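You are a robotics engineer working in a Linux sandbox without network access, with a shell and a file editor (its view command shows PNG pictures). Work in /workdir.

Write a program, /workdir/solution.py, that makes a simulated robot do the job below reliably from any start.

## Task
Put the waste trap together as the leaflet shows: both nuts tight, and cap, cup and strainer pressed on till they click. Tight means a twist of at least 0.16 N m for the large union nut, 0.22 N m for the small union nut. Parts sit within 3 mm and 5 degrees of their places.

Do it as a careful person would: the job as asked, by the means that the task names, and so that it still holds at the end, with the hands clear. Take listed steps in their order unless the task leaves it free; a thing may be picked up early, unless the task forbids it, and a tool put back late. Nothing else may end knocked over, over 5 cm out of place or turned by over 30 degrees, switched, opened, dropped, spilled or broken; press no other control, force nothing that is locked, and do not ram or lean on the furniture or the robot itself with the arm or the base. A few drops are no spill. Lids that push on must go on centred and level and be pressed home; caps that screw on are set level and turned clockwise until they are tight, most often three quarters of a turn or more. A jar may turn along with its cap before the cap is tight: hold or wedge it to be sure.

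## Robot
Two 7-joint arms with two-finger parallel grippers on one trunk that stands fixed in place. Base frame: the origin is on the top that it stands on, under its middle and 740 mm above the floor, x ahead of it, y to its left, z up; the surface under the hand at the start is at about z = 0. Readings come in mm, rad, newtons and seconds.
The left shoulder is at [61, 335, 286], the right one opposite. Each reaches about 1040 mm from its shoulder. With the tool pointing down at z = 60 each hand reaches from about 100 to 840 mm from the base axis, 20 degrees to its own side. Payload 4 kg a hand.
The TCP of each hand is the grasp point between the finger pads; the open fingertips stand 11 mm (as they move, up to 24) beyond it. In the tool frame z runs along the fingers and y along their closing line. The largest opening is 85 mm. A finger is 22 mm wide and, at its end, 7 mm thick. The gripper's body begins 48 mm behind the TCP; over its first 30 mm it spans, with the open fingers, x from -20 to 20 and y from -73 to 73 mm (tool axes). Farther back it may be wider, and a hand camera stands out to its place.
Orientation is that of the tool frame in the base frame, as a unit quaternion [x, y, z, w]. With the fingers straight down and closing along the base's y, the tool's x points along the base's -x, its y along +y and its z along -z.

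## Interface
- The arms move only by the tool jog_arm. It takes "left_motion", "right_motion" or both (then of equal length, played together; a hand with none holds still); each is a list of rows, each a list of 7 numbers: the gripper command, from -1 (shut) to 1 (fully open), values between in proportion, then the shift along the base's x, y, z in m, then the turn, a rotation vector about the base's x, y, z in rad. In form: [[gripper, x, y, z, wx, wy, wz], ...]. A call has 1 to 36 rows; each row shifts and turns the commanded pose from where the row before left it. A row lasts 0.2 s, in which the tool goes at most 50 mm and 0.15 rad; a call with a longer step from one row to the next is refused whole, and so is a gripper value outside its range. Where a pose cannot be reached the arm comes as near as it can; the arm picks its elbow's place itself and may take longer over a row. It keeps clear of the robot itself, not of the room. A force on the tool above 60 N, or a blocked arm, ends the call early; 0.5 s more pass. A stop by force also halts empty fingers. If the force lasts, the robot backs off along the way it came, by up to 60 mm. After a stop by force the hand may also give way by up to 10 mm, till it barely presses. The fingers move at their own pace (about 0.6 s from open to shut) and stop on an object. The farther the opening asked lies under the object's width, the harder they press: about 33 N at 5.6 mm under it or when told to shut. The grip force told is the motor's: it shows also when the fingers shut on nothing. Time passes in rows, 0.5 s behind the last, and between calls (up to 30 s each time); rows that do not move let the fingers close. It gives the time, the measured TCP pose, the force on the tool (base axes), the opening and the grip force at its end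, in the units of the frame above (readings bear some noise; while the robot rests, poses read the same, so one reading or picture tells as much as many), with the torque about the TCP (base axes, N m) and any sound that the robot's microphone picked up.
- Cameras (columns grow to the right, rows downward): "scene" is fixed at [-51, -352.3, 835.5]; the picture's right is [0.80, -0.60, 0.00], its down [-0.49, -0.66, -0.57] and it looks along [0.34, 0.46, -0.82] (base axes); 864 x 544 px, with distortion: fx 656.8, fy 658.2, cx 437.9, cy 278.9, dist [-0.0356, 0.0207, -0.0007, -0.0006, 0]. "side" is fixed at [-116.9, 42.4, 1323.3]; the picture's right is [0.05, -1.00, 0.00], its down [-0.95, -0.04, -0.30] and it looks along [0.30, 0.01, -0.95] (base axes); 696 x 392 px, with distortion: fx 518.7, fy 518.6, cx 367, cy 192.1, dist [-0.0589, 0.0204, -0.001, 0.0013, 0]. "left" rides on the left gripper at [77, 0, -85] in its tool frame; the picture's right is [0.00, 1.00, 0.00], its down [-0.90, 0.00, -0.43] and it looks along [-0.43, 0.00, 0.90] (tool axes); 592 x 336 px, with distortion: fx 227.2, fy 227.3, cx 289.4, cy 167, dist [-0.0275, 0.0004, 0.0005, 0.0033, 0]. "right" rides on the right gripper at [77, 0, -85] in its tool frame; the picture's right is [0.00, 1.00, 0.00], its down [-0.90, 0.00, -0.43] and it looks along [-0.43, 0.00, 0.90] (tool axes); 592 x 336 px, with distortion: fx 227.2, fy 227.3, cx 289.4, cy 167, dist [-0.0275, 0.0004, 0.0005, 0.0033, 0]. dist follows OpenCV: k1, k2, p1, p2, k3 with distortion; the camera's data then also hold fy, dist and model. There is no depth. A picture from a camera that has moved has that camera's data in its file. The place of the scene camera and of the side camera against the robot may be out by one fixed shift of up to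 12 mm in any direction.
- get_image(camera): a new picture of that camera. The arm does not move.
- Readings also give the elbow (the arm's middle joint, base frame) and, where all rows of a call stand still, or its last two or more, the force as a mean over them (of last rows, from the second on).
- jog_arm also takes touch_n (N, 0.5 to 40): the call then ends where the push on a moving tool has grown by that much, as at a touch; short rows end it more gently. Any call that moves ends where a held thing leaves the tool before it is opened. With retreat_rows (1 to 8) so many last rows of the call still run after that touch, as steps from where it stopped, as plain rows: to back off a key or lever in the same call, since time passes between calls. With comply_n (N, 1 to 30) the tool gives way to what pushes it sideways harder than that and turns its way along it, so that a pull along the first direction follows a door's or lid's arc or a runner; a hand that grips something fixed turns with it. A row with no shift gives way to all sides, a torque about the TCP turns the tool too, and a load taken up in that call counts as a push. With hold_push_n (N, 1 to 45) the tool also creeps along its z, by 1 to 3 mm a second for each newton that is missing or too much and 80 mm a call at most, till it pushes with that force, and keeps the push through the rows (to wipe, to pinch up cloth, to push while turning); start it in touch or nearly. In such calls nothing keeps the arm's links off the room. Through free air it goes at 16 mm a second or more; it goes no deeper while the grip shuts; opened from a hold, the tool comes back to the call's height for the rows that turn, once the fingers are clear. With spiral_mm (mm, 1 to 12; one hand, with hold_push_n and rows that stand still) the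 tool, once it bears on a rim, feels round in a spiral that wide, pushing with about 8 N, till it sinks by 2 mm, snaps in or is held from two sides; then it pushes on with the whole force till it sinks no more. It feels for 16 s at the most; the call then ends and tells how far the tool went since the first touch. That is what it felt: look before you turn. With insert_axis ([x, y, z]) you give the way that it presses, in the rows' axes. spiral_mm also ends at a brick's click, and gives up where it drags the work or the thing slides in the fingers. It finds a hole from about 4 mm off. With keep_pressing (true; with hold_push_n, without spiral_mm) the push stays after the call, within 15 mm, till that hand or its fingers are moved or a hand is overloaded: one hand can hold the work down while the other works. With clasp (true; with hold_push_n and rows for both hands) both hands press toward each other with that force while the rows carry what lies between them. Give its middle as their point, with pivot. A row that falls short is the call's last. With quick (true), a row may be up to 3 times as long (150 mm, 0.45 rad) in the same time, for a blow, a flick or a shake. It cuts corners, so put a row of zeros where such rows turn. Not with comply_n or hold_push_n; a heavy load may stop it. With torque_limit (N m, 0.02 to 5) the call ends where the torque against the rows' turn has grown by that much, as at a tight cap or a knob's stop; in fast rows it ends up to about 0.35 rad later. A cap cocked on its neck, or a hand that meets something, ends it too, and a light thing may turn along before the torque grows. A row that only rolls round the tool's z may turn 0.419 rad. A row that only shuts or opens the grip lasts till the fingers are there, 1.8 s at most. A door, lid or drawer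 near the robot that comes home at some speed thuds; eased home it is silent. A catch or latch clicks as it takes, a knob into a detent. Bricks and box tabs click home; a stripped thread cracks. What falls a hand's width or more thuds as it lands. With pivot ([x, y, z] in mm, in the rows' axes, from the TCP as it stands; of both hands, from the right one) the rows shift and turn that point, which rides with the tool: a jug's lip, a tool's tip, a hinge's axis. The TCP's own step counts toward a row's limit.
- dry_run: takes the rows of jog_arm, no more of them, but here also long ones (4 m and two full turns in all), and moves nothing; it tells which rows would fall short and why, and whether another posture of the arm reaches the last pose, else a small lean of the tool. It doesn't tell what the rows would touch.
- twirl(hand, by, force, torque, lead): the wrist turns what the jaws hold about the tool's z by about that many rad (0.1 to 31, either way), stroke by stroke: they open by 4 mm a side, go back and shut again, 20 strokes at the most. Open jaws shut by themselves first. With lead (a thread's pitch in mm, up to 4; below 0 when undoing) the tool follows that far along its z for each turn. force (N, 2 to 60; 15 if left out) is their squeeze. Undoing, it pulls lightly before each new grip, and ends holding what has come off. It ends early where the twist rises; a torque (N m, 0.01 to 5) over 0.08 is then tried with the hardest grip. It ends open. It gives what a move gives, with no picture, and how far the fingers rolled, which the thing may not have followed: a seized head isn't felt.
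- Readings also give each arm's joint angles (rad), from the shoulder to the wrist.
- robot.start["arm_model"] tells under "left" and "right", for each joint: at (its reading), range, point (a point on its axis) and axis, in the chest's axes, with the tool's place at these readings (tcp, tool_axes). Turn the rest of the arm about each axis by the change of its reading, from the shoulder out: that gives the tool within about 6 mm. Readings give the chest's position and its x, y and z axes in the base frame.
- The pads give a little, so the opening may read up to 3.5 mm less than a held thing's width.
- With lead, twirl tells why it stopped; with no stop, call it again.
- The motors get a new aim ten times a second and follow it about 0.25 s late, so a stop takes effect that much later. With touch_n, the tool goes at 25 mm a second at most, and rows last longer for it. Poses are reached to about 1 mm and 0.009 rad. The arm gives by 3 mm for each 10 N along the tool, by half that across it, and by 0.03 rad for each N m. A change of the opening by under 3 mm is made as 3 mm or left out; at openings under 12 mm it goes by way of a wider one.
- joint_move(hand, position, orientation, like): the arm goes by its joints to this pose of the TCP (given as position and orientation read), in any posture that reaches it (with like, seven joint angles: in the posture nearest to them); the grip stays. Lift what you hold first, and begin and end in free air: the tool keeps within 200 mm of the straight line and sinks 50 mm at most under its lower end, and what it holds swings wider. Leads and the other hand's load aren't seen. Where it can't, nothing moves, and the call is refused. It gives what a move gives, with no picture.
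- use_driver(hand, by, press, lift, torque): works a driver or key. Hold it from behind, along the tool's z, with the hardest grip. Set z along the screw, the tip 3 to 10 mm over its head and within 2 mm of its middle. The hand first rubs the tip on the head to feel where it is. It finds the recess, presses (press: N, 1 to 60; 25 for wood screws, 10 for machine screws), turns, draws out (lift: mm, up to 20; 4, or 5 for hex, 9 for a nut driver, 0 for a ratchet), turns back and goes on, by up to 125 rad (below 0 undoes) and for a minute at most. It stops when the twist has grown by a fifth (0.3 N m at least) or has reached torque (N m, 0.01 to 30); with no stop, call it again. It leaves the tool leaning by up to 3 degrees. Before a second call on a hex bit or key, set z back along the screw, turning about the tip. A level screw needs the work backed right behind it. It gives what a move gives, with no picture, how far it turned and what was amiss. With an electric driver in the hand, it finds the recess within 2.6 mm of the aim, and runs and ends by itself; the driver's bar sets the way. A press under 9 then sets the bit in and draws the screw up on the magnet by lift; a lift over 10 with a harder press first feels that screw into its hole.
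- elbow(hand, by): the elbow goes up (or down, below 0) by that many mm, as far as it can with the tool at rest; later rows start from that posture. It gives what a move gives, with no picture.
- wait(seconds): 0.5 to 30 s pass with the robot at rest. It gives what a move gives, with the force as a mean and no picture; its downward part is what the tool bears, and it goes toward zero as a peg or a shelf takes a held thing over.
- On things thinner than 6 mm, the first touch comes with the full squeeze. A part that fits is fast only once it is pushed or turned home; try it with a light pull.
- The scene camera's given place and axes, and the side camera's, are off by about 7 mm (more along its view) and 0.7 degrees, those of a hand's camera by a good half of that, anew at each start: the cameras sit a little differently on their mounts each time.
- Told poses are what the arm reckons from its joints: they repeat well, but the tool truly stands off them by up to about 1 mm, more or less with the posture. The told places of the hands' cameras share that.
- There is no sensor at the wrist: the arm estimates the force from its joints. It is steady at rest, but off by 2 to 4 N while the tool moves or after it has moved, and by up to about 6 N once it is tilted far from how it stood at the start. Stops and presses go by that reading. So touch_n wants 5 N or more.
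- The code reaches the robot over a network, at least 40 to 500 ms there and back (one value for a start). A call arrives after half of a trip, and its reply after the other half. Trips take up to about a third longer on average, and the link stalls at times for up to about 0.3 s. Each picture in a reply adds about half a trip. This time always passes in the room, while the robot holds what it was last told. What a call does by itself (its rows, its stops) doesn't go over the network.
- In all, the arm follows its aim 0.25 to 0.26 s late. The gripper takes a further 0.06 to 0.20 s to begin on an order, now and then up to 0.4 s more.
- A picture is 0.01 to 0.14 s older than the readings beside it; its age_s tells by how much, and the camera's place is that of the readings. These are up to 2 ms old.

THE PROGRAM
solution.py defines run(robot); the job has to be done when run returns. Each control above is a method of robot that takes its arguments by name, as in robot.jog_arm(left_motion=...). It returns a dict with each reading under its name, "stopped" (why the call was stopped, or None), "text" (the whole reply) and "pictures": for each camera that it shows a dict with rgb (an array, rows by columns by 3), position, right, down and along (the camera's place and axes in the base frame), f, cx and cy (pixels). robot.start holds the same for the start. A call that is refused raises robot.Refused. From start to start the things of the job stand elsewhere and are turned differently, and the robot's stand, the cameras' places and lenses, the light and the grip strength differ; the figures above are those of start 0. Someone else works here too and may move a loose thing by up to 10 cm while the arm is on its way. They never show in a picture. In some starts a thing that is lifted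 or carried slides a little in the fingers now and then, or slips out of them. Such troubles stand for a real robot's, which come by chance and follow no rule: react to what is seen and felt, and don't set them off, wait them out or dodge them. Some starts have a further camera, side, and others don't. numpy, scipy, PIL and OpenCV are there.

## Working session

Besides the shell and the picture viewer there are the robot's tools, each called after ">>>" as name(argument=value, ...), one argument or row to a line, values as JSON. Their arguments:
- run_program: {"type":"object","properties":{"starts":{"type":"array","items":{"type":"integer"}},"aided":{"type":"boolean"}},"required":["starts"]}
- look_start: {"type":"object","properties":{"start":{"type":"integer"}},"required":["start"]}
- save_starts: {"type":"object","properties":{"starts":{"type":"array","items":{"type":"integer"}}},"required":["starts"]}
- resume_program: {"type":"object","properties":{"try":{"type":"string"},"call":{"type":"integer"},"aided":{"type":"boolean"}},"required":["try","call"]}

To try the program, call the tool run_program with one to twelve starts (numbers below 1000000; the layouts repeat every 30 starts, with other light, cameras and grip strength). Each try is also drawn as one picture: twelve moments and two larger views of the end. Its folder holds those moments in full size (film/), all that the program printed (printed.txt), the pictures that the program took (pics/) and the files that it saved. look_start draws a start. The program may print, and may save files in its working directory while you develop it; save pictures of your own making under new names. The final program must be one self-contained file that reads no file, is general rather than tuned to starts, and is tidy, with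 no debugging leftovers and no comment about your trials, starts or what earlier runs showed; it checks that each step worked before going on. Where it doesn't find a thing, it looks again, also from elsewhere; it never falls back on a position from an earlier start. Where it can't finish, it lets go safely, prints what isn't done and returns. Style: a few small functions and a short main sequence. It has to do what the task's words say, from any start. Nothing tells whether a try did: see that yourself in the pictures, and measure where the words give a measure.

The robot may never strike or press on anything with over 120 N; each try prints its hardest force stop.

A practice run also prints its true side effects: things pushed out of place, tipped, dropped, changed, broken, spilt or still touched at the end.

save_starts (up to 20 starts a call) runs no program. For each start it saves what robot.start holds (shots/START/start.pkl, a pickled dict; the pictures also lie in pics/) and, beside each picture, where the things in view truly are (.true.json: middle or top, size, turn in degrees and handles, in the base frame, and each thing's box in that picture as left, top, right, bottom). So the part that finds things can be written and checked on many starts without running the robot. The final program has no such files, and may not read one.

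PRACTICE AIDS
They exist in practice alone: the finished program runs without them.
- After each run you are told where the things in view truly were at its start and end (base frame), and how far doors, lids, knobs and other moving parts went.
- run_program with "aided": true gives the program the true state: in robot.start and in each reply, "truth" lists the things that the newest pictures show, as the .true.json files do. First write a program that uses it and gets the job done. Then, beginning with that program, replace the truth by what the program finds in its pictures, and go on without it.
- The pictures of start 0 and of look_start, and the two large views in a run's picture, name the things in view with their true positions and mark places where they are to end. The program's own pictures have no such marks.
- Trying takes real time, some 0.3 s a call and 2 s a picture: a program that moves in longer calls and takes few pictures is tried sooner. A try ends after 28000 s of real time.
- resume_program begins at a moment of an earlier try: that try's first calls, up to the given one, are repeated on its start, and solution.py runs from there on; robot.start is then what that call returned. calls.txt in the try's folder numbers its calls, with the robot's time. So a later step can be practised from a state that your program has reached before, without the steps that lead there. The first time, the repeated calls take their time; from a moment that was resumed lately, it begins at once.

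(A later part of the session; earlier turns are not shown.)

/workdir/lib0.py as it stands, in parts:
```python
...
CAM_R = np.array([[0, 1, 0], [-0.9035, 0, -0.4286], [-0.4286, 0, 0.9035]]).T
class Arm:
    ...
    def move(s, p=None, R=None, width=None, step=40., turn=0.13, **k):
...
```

View /workdir/v/a.png

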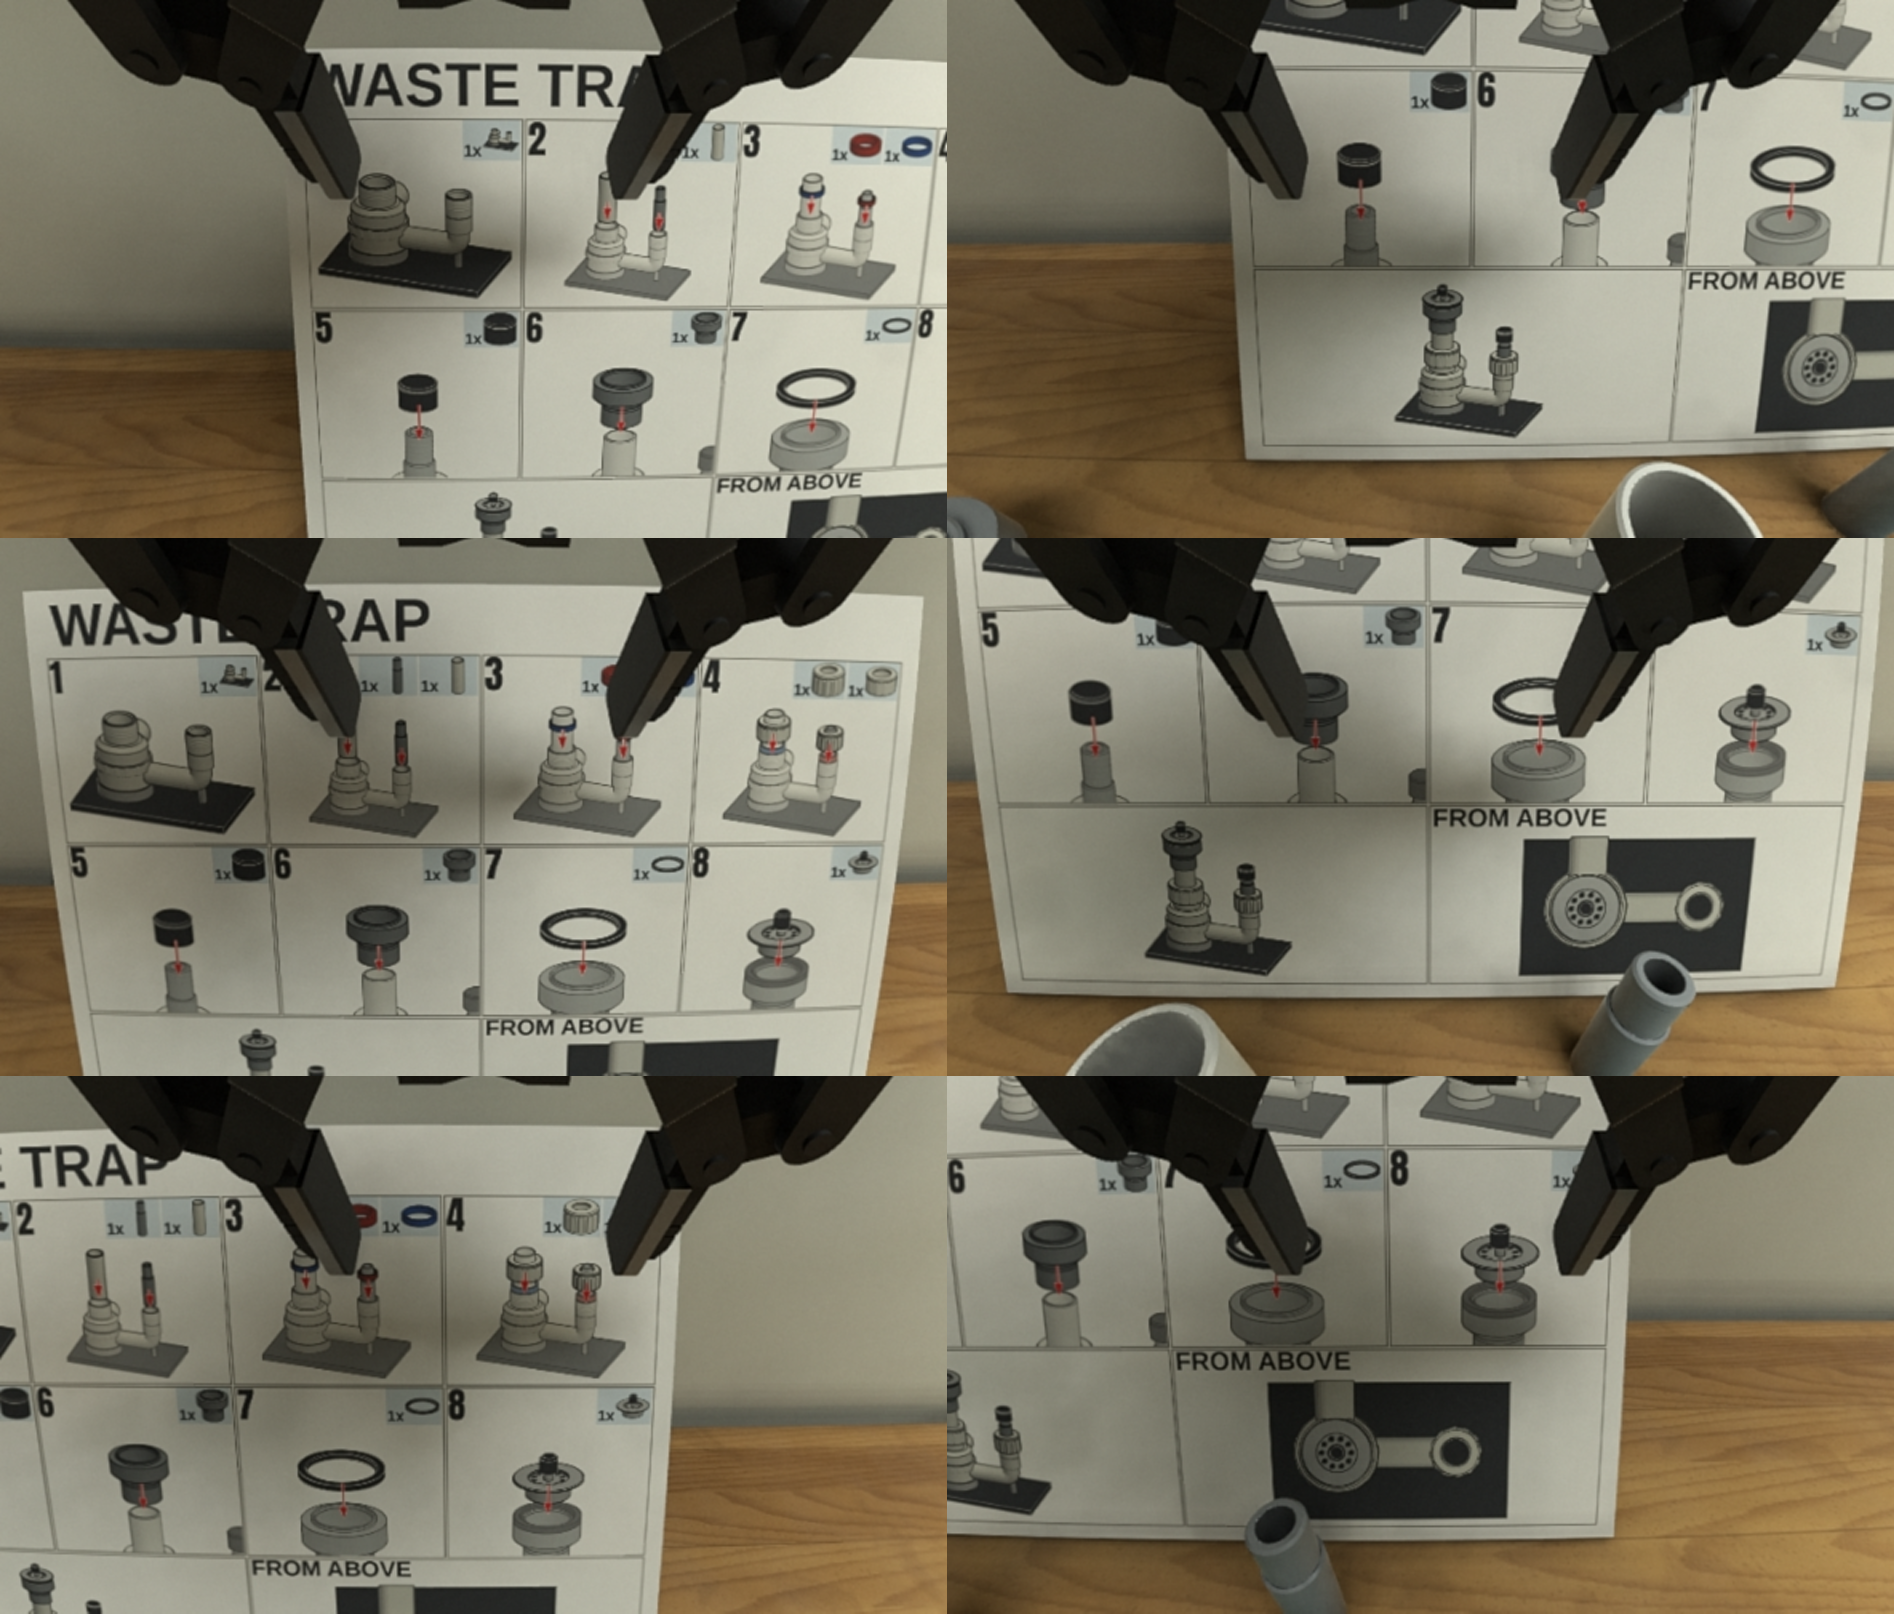

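```bash
cd /workdir; pip list 2>/dev/null | head -50; which gcc g++ cc; cat > solution.py <<'EOF'
import sys, os
def run(robot):
    sys.path.insert(0,'/workdir')
    import time, pickle
    import numpy as np
    from lib0 import Arm, DOWN, Ry, Rz, CAM_P
    L=Arm(robot,'left'); R=Arm(robot,'right')
    T={t['name']:t for t in robot.start['truth']} if isinstance(robot.start['truth'],list) else robot.start['truth']
    print(robot.start['truth'])
    out=[]
    def view(A,name,tgt,yaw,pitch,dist):
        Rt=Rz(yaw)@Ry(-pitch)@DOWN
        a=pitch+0.443-0.15
        d=Rz(yaw)@np.array([np.sin(a),0,-np.cos(a)])
        cam=np.array(tgt)-dist*d
        p=cam-Rt@CAM_P
        A.move([A.p[0],A.p[1],max(A.p[2],170)])
        A.move([p[0],p[1],max(p[2],170)],Rt)
        A.move(p,Rt)
        pic=A.pic(); out.append((name,pic,A.p.copy(),A.R.copy())); print(name,A.p,p)
    R.move([350,-350,380])
    view(L,'trap',[276,46,90],0,0.0,170)
    view(L,'trap',[276,46,70],0,0.5,200)
    view(L,'trap',[276,10,90],0,0.7,140)
    view(L,'trap',[276,100,90],0,0.7,140)
    view(L,'trap',[276,10,110],0,-0.25,140)
    view(L,'trap',[276,100,110],0,-0.25,140)
    view(L,'ring',[290,240,13],0,0.4,100)
    view(L,'gasket',[255,315,19],0,0.4,100)
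    view(L,'lnut',[215,240,22],0,0.4,110)
    view(L,'cup',[401,358,32],0,0.4,130)
    view(L,'cup',[401,358,32],0,-0.2,165)
    L.move([L.p[0],L.p[1],250])
    L.move([350,350,380],DOWN)
    R.move([350,-250,200])
    view(R,'strainer',[318,-174,27],0,0.5,110)
    view(R,'strainer',[318,-174,27],0,-0.2,150)
    view(R,'cap',[251,-172,17],0,0.4,110)
    view(R,'snut',[167,-90,22],0,0.0,130)
    view(R,'red',[402,-148,13],0,0.3,100)
    pickle.dump(out,open('out.pkl','wb'))
EOF
```

```text
which: no gcc in (/usr/local/sbin:/usr/local/bin:/usr/sbin:/usr/bin:/sbin:/bin)
which: no g++ in (/usr/local/sbin:/usr/local/bin:/usr/sbin:/usr/bin:/sbin:/bin)
which: no cc in (/usr/local/sbin:/usr/local/bin:/usr/sbin:/usr/bin:/sbin:/bin)
```

>>> run_program(
  starts=[0],
  aided=true,
)

```text
start 0: the program ran to its end; ended at 71 s after 68 calls; force stops 0; side effects: none; picture: runs/004_start0/film.png
truly, at the start (base frame, mm): bottle trap middle [276.0, 46.0, 61.0], turned 95.0 degrees; tail pipe middle [408.0, 142.0, 51.0], turned 115.0 degrees; hose tail middle [438.0, 7.0, 39.0], turned -130.0 degrees; large sealing ring middle [290.0, 240.0, 13.0], turned -90.0 degrees; small sealing ring middle [402.0, -148.0, 13.0], turned -175.0 degrees; sink gasket middle [255.0, 315.0, 19.0], turned -90.0 degrees; large union nut middle [215.0, 240.0, 22.0], turned -90.0 degrees; small union nut middle [167.0, -90.0, 22.0], turned -18.0 degrees; blanking cap middle [251.0, -172.0, 17.0], turned 20.0 degrees; waste cup middle [401.0, 358.0, 32.0], turned 136.0 degrees; sink strainer middle [318.0, -174.0, 27.0], turned -174.0 degrees; waste trap leaflet middle [565.0, 80.0, 133.0], turned -90.0 degrees; green work board middle [295.0, 80.0, 12.0], turned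 -90.0 degrees
truly, at the end (base frame, mm): bottle trap middle [276.0, 46.0, 61.0], turned 95.0 degrees; tail pipe middle [408.0, 142.0, 51.0], turned 115.0 degrees; hose tail middle [438.0, 7.0, 39.0], turned -130.0 degrees; large sealing ring middle [290.0, 240.0, 13.0], turned -90.0 degrees; small sealing ring middle [402.0, -148.0, 13.0], turned -175.0 degrees; sink gasket middle [255.0, 315.0, 19.0], turned -90.0 degrees; large union nut middle [215.0, 240.0, 22.0], turned -90.0 degrees; small union nut middle [167.0, -90.0, 22.0], turned -18.0 degrees; blanking cap middle [251.0, -172.0, 17.0], turned 20.0 degrees; waste cup middle [401.0, 358.0, 32.0], turned 136.0 degrees; sink strainer middle [318.0, -174.0, 27.0], turned -174.0 degrees; waste trap leaflet middle [565.0, 80.0, 133.0], turned -90.0 degrees; green work board middle [295.0, 80.0, 12.0], turned -90.0 degrees
0]}, {'name': 'large sealing ring', 'centre': [290.0, 240.0, 13.0], 'size': [41.0, 41.0, 9.0], 'yaw': -90.0, 'tilt': 0, 'foot_top_z': [8.0, 17.0]}, {'name': 'small sealing ring', 'centre': [402.0, -148.0, 13.0], 'size': [30.0, 30.0, 9.0], 'yaw': -175.0, 'tilt': 0, 'foot_top_z': [8.0, 17.0]}, {'name': 'sink gasket', 'centre': [255.0, 315.0, 19.0], 'size': [58.0, 58.0, 5.0], 'yaw': -90.0, 'tilt': 0, 'foot_top_z': [16.0, 21.0]}, {'name': 'large union nut', 'centre': [215.0, 240.0, 22.0], 'size': [53.0, 53.0, 27.0], 'yaw': -90.0, 'tilt': 0, 'foot_top_z': [8.0, 35.0]}, {'name': 'small union nut', 'centre': [167.0, -90.0, 22.0], 'size': [42.0, 42.0, 27.0], 'yaw': -18.0, 'tilt': 0, 'foot_top_z': [8.0, 35.0]}, {'name': 'blanking cap', 'centre': [251.0, -172.0, 17.0], 'size': [26.0, 26.0, 18.0], 'yaw': 20.0, 'tilt': 0, 'foot_top_z': [8.0, 26.0]}, {'name': 'waste cup', 'centre': [401.0, 358.0, 32.0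], 'size': [58.0, 58.0, 48.0], 'yaw': 136.0, 'tilt': 0, 'foot_top_z': [8.0, 56.0]}, {'name': 'sink strainer', 'centre': [318.0, -174.0, 27.0], 'size': [60.0, 60.0, 38.0], 'yaw': -174.0, 'tilt': 0, 'foot_top_z': [8.0, 46.0]}, {'name': 'waste trap leaflet', 'centre': [565.0, 80.0, 133.0], 'size': [420.0, 193.0, 265.0], 'yaw': -90.0, 'tilt': 0, 'foot_top_z': [0.0, 265.0]}, {'name': 'green work board', 'centre': [295.0, 80.0, 12.0], 'size': [560.0, 260.0, 24.0], 'yaw': -90.0, 'tilt': 0, 'foot_top_z': [0.0, 24.0]}]
trap [304.2  46.  166.9] [303.89963684  46.         167.75489037]
trap [241.9  45.6 172.5] [241.83270632  46.         172.66346706]
trap [272.3   9.5 152. ] [272.37779213  10.         151.05828042]
trap [272.4  99.5 150.6] [272.37779213 100.         151.05828042]
trap [323.4  10.8 148.2] [323.55877493  10.         148.46292923]
trap [323.9 100.5 148.3] [323.55877493 100.         148.46292923]
ring [330.  239.6 162.7] [330.1374504  240.          41.62832144]
gasket [325.1 249.9 169.4] [295.1374504  315.          47.62832144]
lnut [321.3 250.5 168.9] [248.74896987 240.          58.3216508 ]
cup [423.  358.7  83.7] [421.97200882 358.          83.70830951]
cup [444.5 357.   97.5] [444.25534363 358.          97.68377405]
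strainer [ 348.6 -173.4  121. ] [ 347.9542511 -174.          66.5094688]
strainer [ 362.1 -173.2   77. ] [ 362.64833361 -174.           77.74859481]
cap [ 286.  -169.6  132.1] [ 284.74896987 -172.           53.3216508 ]
snut [206.9 -89.9  61. ] [206.45266347 -90.          61.45962204]
red [ 443.3 -146.8   37.6] [ 444.79499347 -148.           37.47824027]
```

```bash
cd /workdir; python3 -c "
import cv2,numpy as np,pickle
o=pickle.load(open('runs/004_start0/out.pkl','rb'))
def crop(i):
    im=o[i][1]['rgb'][::-1,::-1,::-1]
    return cv2.resize(np.ascontiguousarray(im[70:336,120:480]),None,fx=2.5,fy=2.5,interpolation=cv2.INTER_CUBIC)
cv2.imwrite('v/a.png',np.vstack([np.hstack([crop(i),crop(i+1)]) for i in (0,2,4)]))
cv2.imwrite('v/b.png',np.vstack([np.hstack([crop(i),crop(j)]) for i,j in ((9,10),(11,12),(14,15))]))
"
```

```text
(no output)
```

View /workdir/v/a.png

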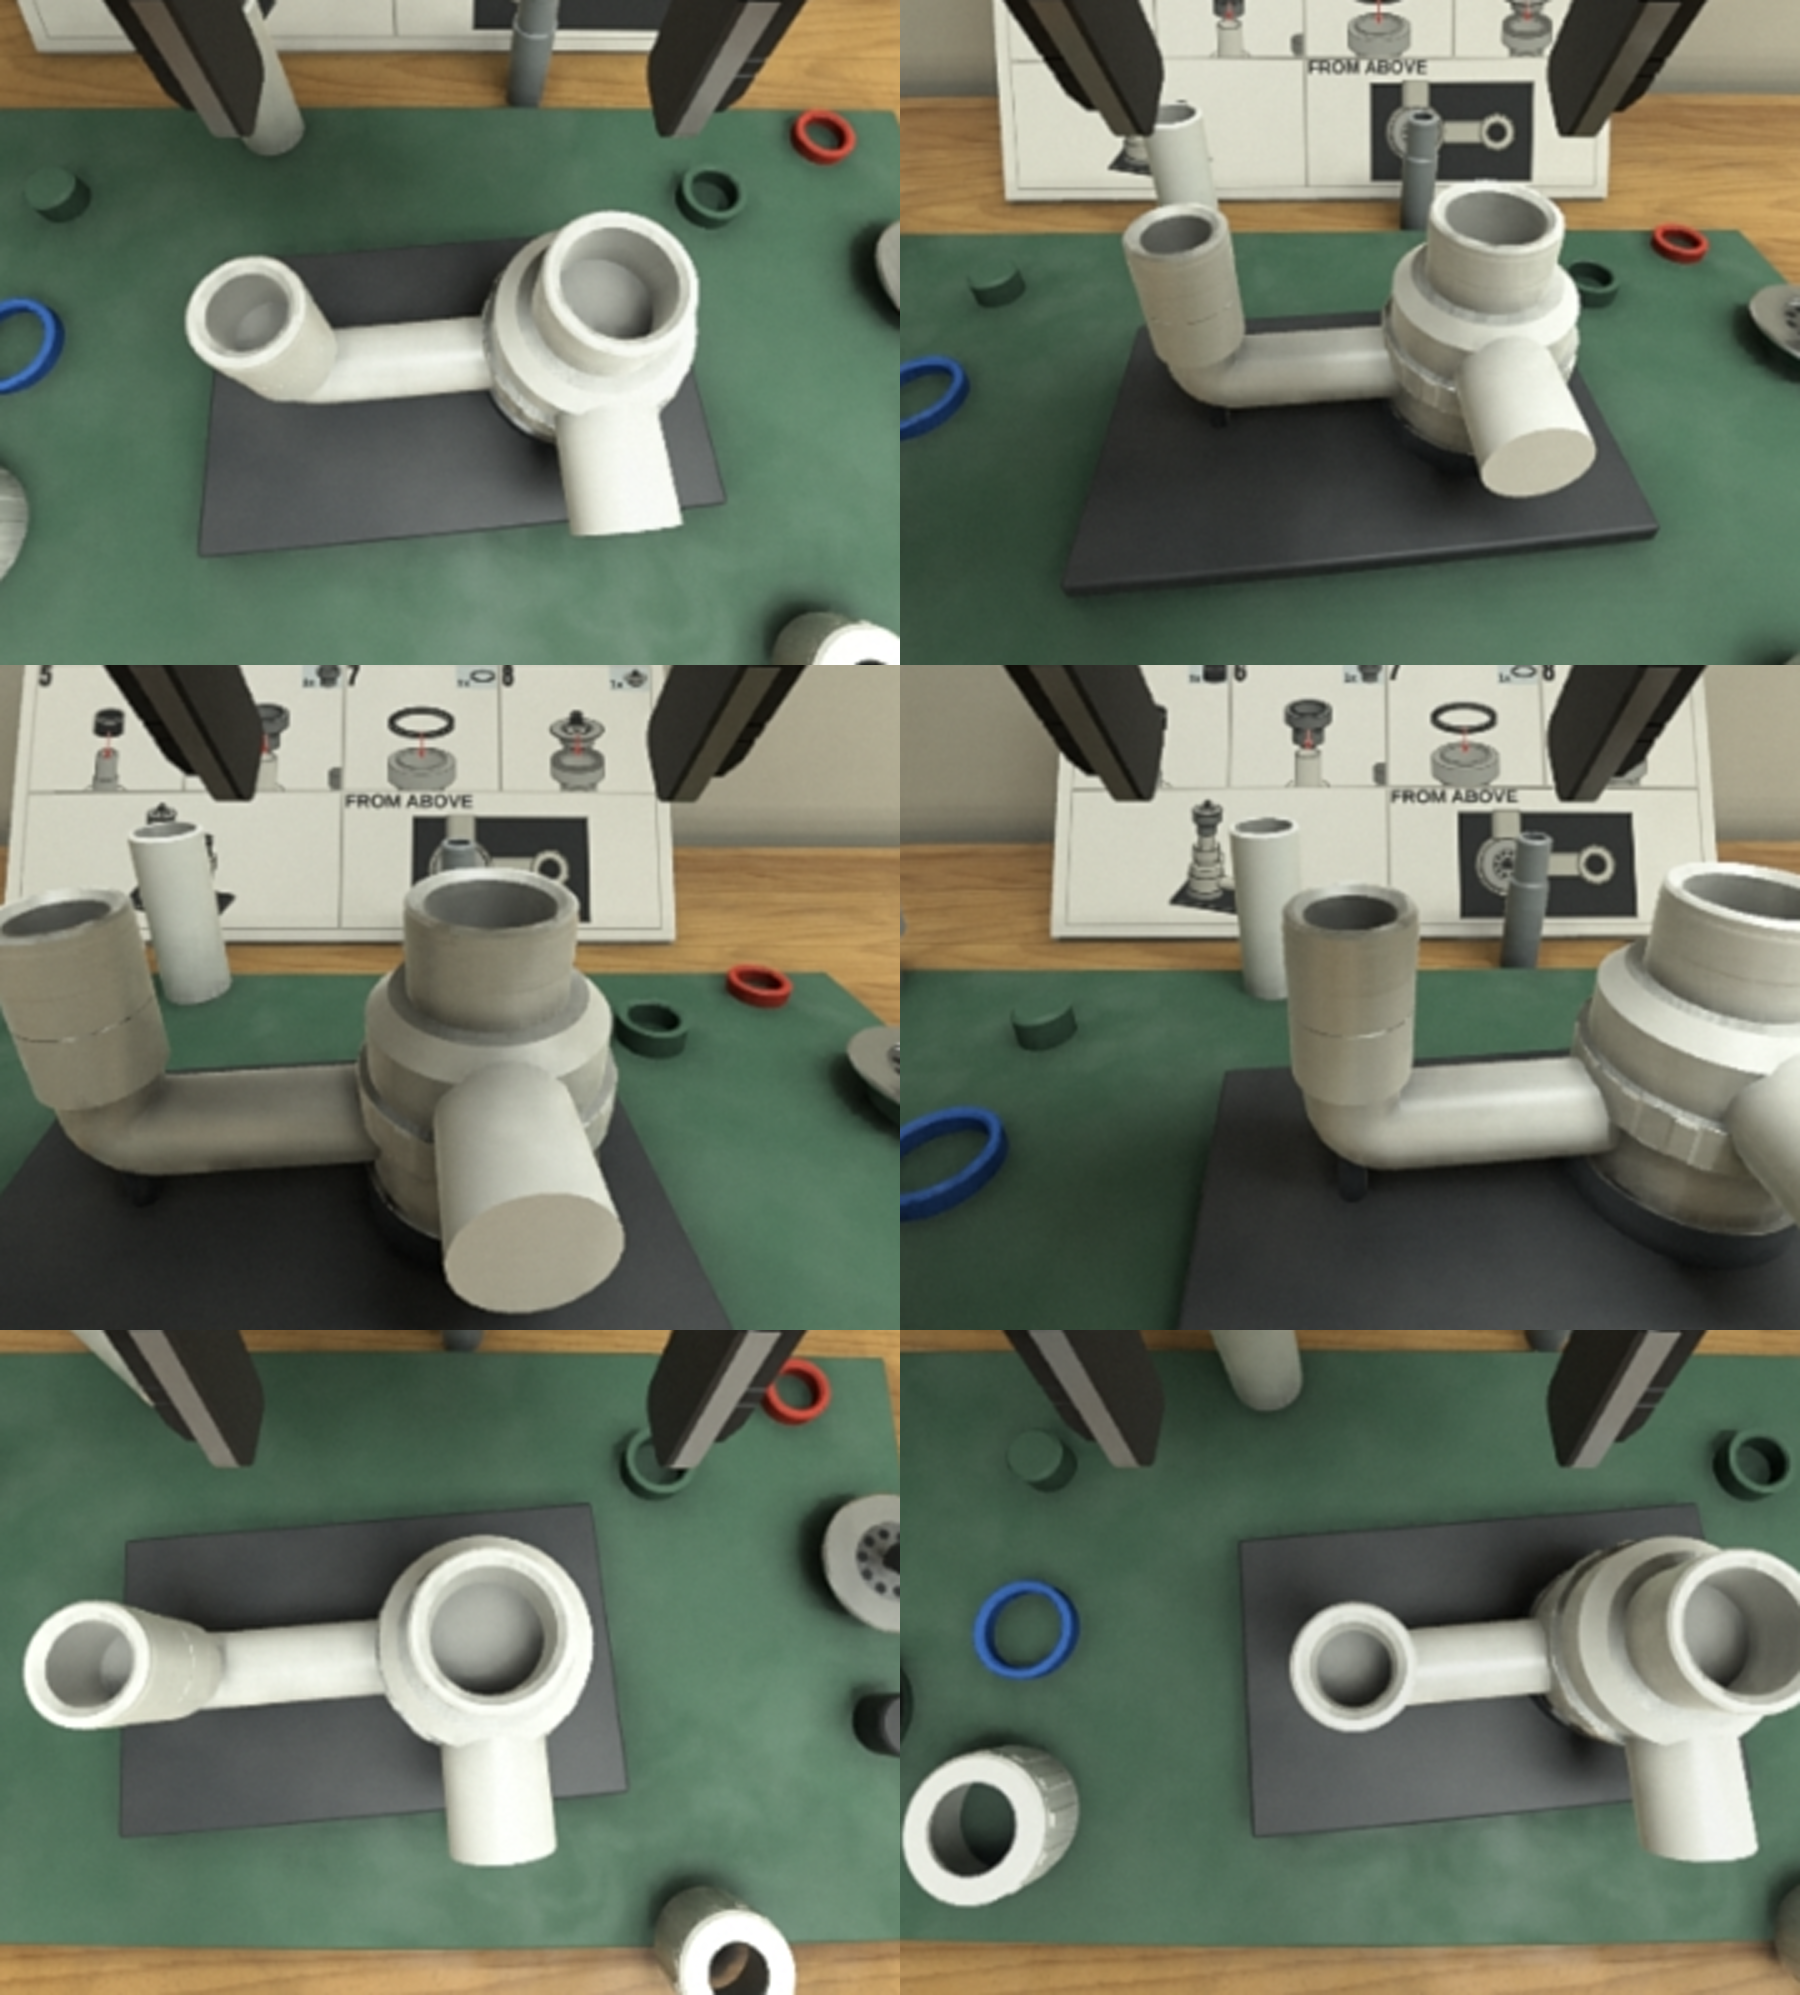

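View /workdir/v/b.png

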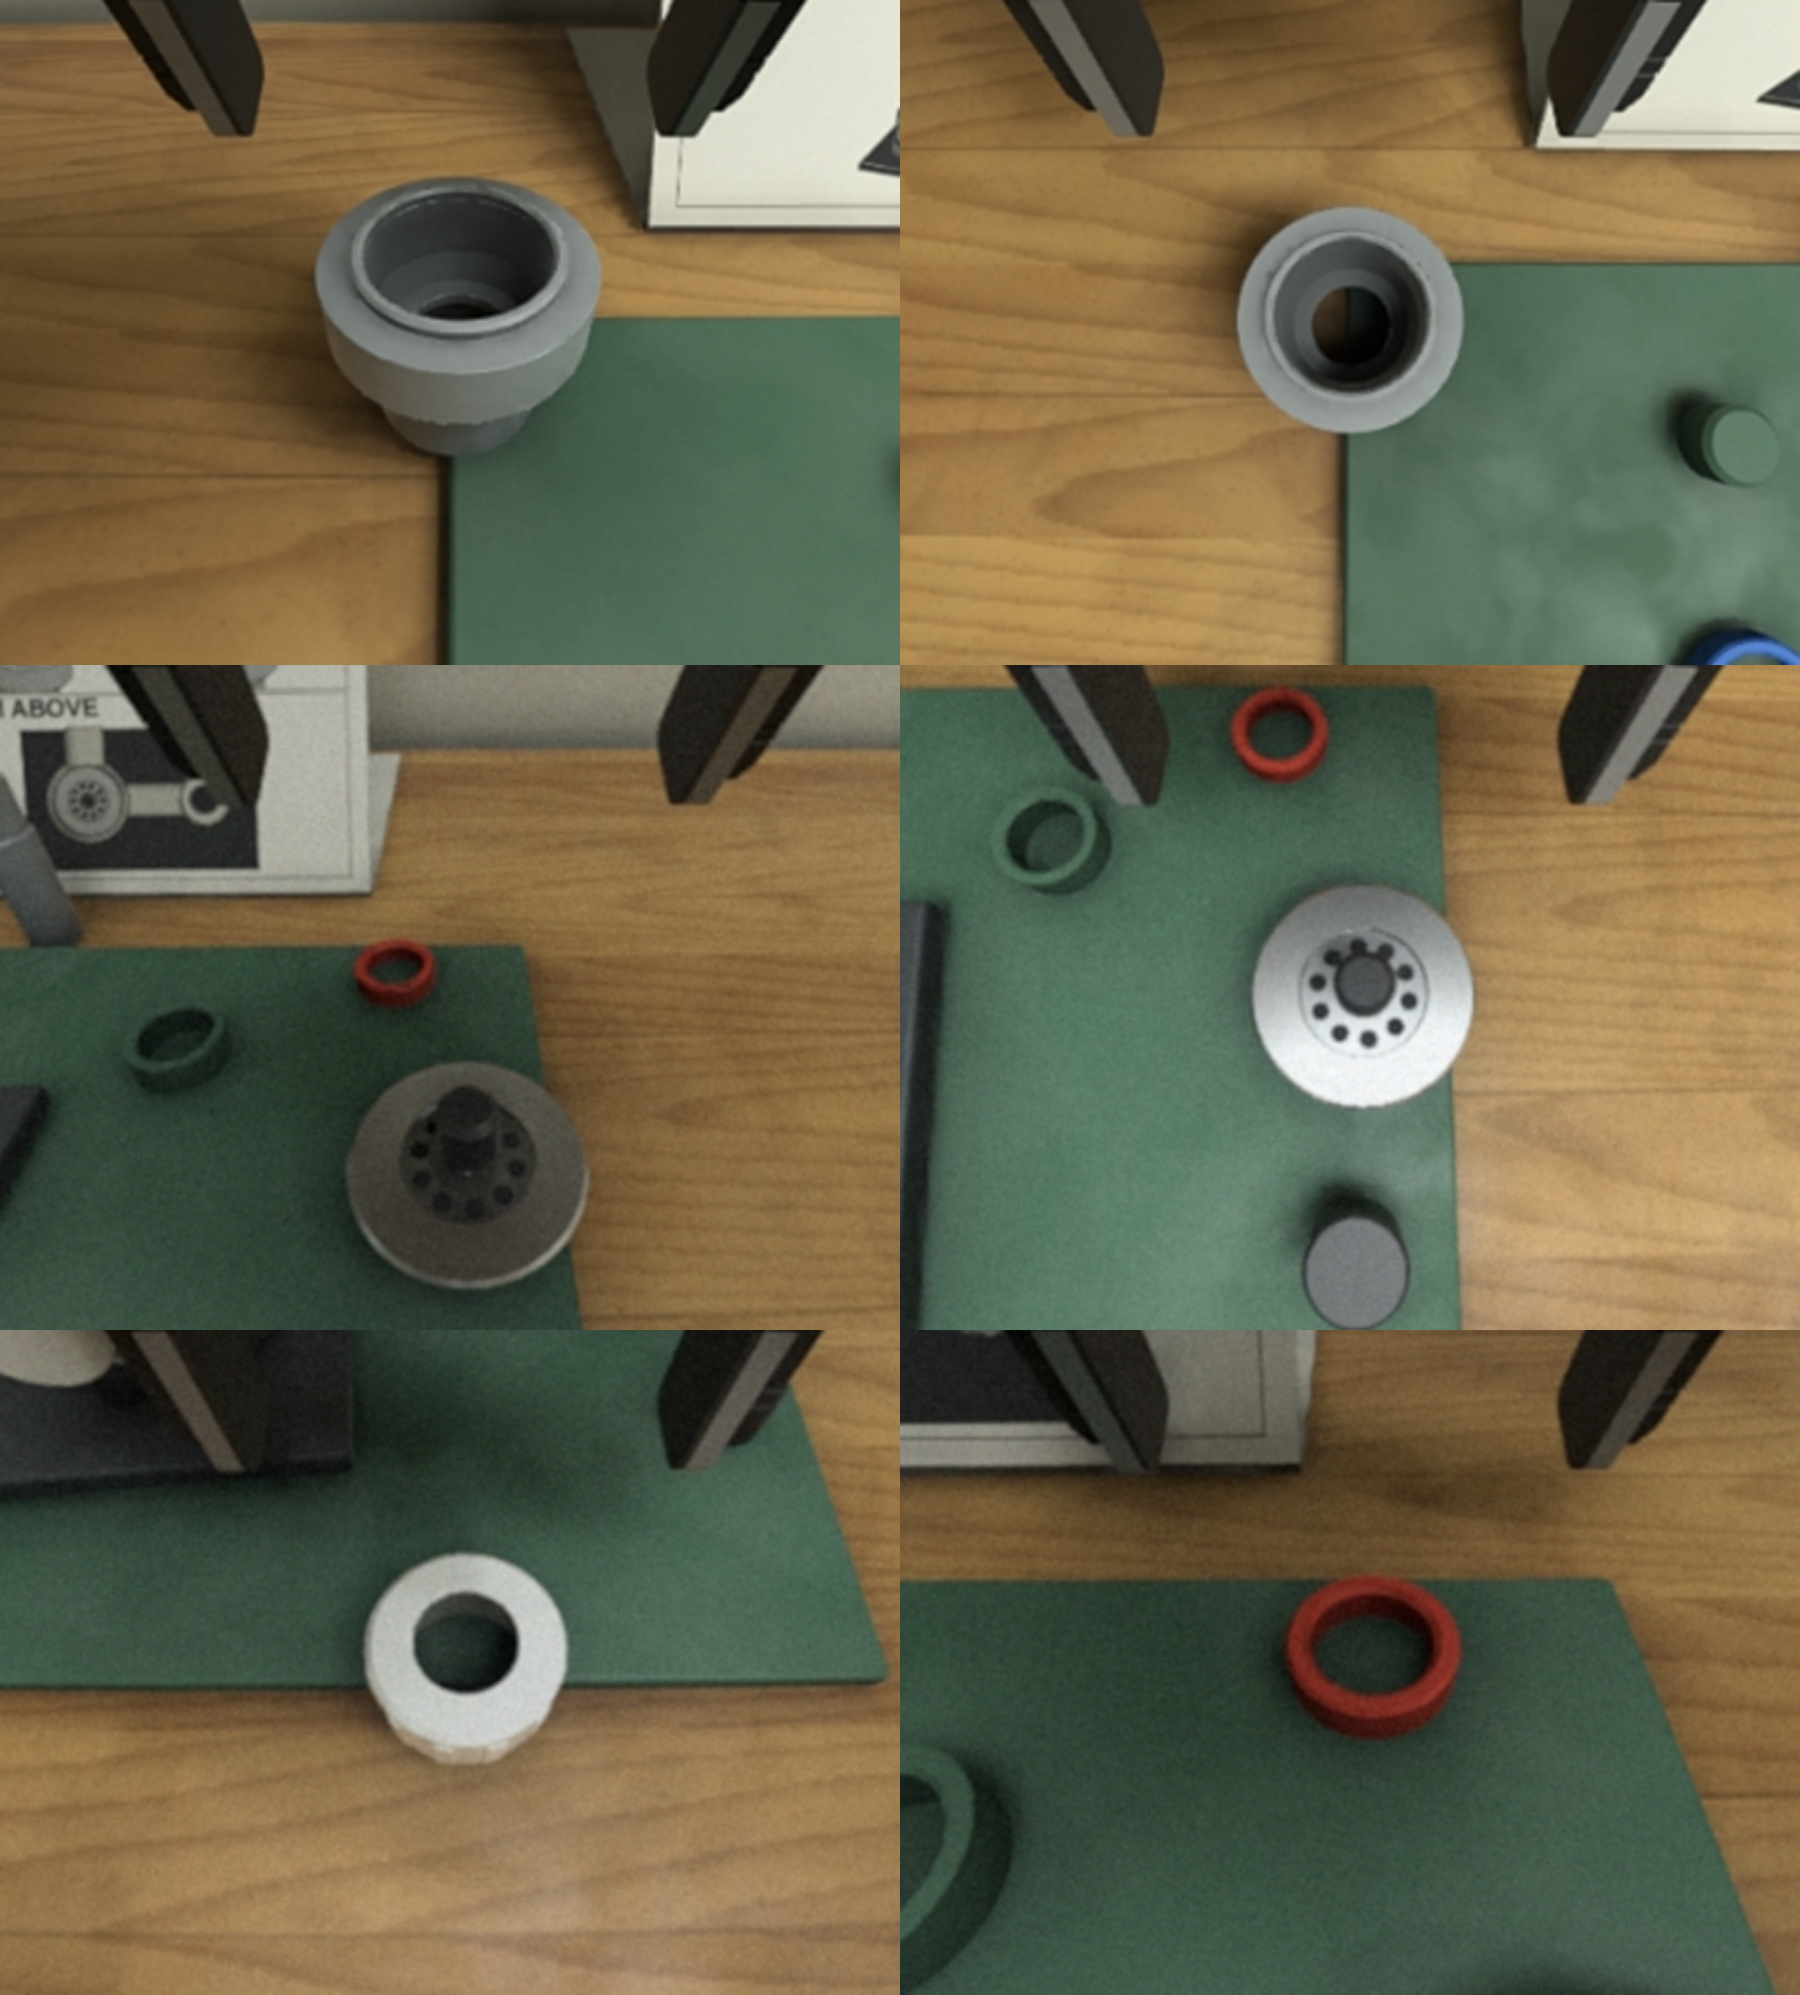

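```bash
cd /workdir; python3 -c "
import pickle,numpy as np,cv2
from scipy.spatial.transform import Rotation as Rot
from lib0 import *
rows=[]
for s in range(12):
    d=pickle.load(open(f'shots/{s}/start.pkl','rb'))
    for side in ('left','right'):
        p=d['pictures'][side]; R=Rot.from_quat(d[side+'_orientation']).as_matrix()
        Rc=np.array([p['right'],p['down'],p['along']]).T
        print(s,side,np.round(R.T@(p['position']-d[side+'_position']),1),np.round(Rot.from_matrix(CAM_R.T@R.T@Rc).as_rotvec()*57.3,2),p['f'],p['fy'],p['cx'],p['cy'],p['dist'],p['rgb'].shape,p['age_s'])
ims=[pickle.load(open(f'shots/{s}/start.pkl','rb'))['pictures']['left']['rgb'][:,:,::-1] for s in range(12)]
cv2.imwrite('v/a.png',np.vstack([np.hstack([cv2.resize(i,(592,336)) for i in ims[r*3:r*3+3]]) for r in range(4)]))
"
```

```text
0 left [ 76.3  -1.2 -84.2] [-0.04 -0.03  0.02] 227.2 227.3 289.4 167.0 [-0.0275  0.0004  0.0005  0.0033  0.    ] (336, 592, 3) 0.033
0 right [ 76.8  -0.5 -85.9] [-0.    0.06 -0.06] 227.2 227.3 289.4 167.0 [-0.0275  0.0004  0.0005  0.0033  0.    ] (336, 592, 3) 0.024
1 left [ 78.   -1.1 -84.3] [-0.09  0.04 -0.11] 227.2 227.3 289.4 167.0 [-0.0275  0.0004  0.0005  0.0033  0.    ] (336, 592, 3) 0.035
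1 right [ 77.1  -0.6 -86.5] [-0.06  0.07 -0.08] 227.2 227.3 289.4 167.0 [-0.0275  0.0004  0.0005  0.0033  0.    ] (336, 592, 3) 0.022
2 left [ 77.8   1.  -84.4] [-0.01  0.07  0.06] 227.2 227.3 289.4 167.0 [-0.0275  0.0004  0.0005  0.0033  0.    ] (336, 592, 3) 0.033
2 right [ 77.2   0.4 -86.2] [-0.06 -0.    0.06] 227.2 227.3 289.4 167.0 [-0.0275  0.0004  0.0005  0.0033  0.    ] (336, 592, 3) 0.03
3 left [ 77.1   1.3 -84.6] [-0.11  0.03 -0.08] 227.2 227.3 289.4 167.0 [-0.0275  0.0004  0.0005  0.0033  0.    ] (336, 592, 3) 0.028
3 right [ 77.2   0.8 -86.2] [-0.11  0.01 -0.06] 227.2 227.3 289.4 167.0 [-0.0275  0.0004  0.0005  0.0033  0.    ] (336, 592, 3) 0.02
4 left [ 76.5  -1.9 -84.5] [-0.12  0.08  0.04] 227.2 227.3 289.4 167.0 [-0.0275  0.0004  0.0005  0.0033  0.    ] (336, 592, 3) 0.038
4 right [ 76.6  -0.7 -85.8] [-0.05  0.03 -0.03] 227.2 227.3 289.4 167.0 [-0.0275  0.0004  0.0005  0.0033  0.    ] (336, 592, 3) 0.024
5 left [ 76.9  -1.8 -84.4] [-0.22  0.04  0.03] 227.2 227.3 289.4 167.0 [-0.0275  0.0004  0.0005  0.0033  0.    ] (336, 592, 3) 0.116
5 right [ 76.8  -0.4 -86.2] [-0.18  0.05  0.08] 227.2 227.3 289.4 167.0 [-0.0275  0.0004  0.0005  0.0033  0.    ] (336, 592, 3) 0.113
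6 left [ 75.6  -0.4 -84.6] [-0.   -0.01  0.01] 227.2 227.3 289.4 167.0 [-0.0275  0.0004  0.0005  0.0033  0.    ] (336, 592, 3) 0.092
6 right [ 76.5  -0.2 -85.8] [-0.07  0.03 -0.03] 227.2 227.3 289.4 167.0 [-0.0275  0.0004  0.0005  0.0033  0.    ] (336, 592, 3) 0.091
7 left [ 76.2   0.8 -84.2] [-0.2  -0.01 -0.02] 227.2 227.3 289.4 167.0 [-0.0275  0.0004  0.0005  0.0033  0.    ] (336, 592, 3) 0.045
7 right [ 76.4   0.3 -85.7] [-0.16  0.08  0.01] 227.2 227.3 289.4 167.0 [-0.0275  0.0004  0.0005  0.0033  0.    ] (336, 592, 3) 0.046
8 left [ 78.7   0.3 -84.3] [-0.2   0.08  0.02] 227.2 227.3 289.4 167.0 [-0.0275  0.0004  0.0005  0.0033  0.    ] (336, 592, 3) 0.018
8 right [ 77.4   0.  -86.1] [-0.16  0.05  0.05] 227.2 227.3 289.4 167.0 [-0.0275  0.0004  0.0005  0.0033  0.    ] (336, 592, 3) 0.027
9 left [ 77.   -1.2 -84.3] [-0.19 -0.09 -0.05] 227.2 227.3 289.4 167.0 [-0.0275  0.0004  0.0005  0.0033  0.    ] (336, 592, 3) 0.054
9 right [ 76.9  -0.6 -85.7] [-0.14 -0.12  0.01] 227.2 227.3 289.4 167.0 [-0.0275  0.0004  0.0005  0.0033  0.    ] (336, 592, 3) 0.046
10 left [ 76.7   0.9 -84.2] [-0.15  0.06 -0.02] 227.2 227.3 289.4 167.0 [-0.0275  0.0004  0.0005  0.0033  0.    ] (336, 592, 3) 0.022
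10 right [ 76.8   0.5 -85.6] [-0.13  0.03 -0.04] 227.2 227.3 289.4 167.0 [-0.0275  0.0004  0.0005  0.0033  0.    ] (336, 592, 3) 0.041
11 left [ 76.7  -1.  -82.7] [ 0.01 -0.03 -0.  ] 227.2 227.3 289.4 167.0 [-0.0275  0.0004  0.0005  0.0033  0.    ] (336, 592, 3) 0.03
11 right [ 76.9  -0.4 -85.7] [-0.02 -0.05 -0.01] 227.2 227.3 289.4 167.0 [-0.0275  0.0004  0.0005  0.0033  0.    ] (336, 592, 3) 0.024
```

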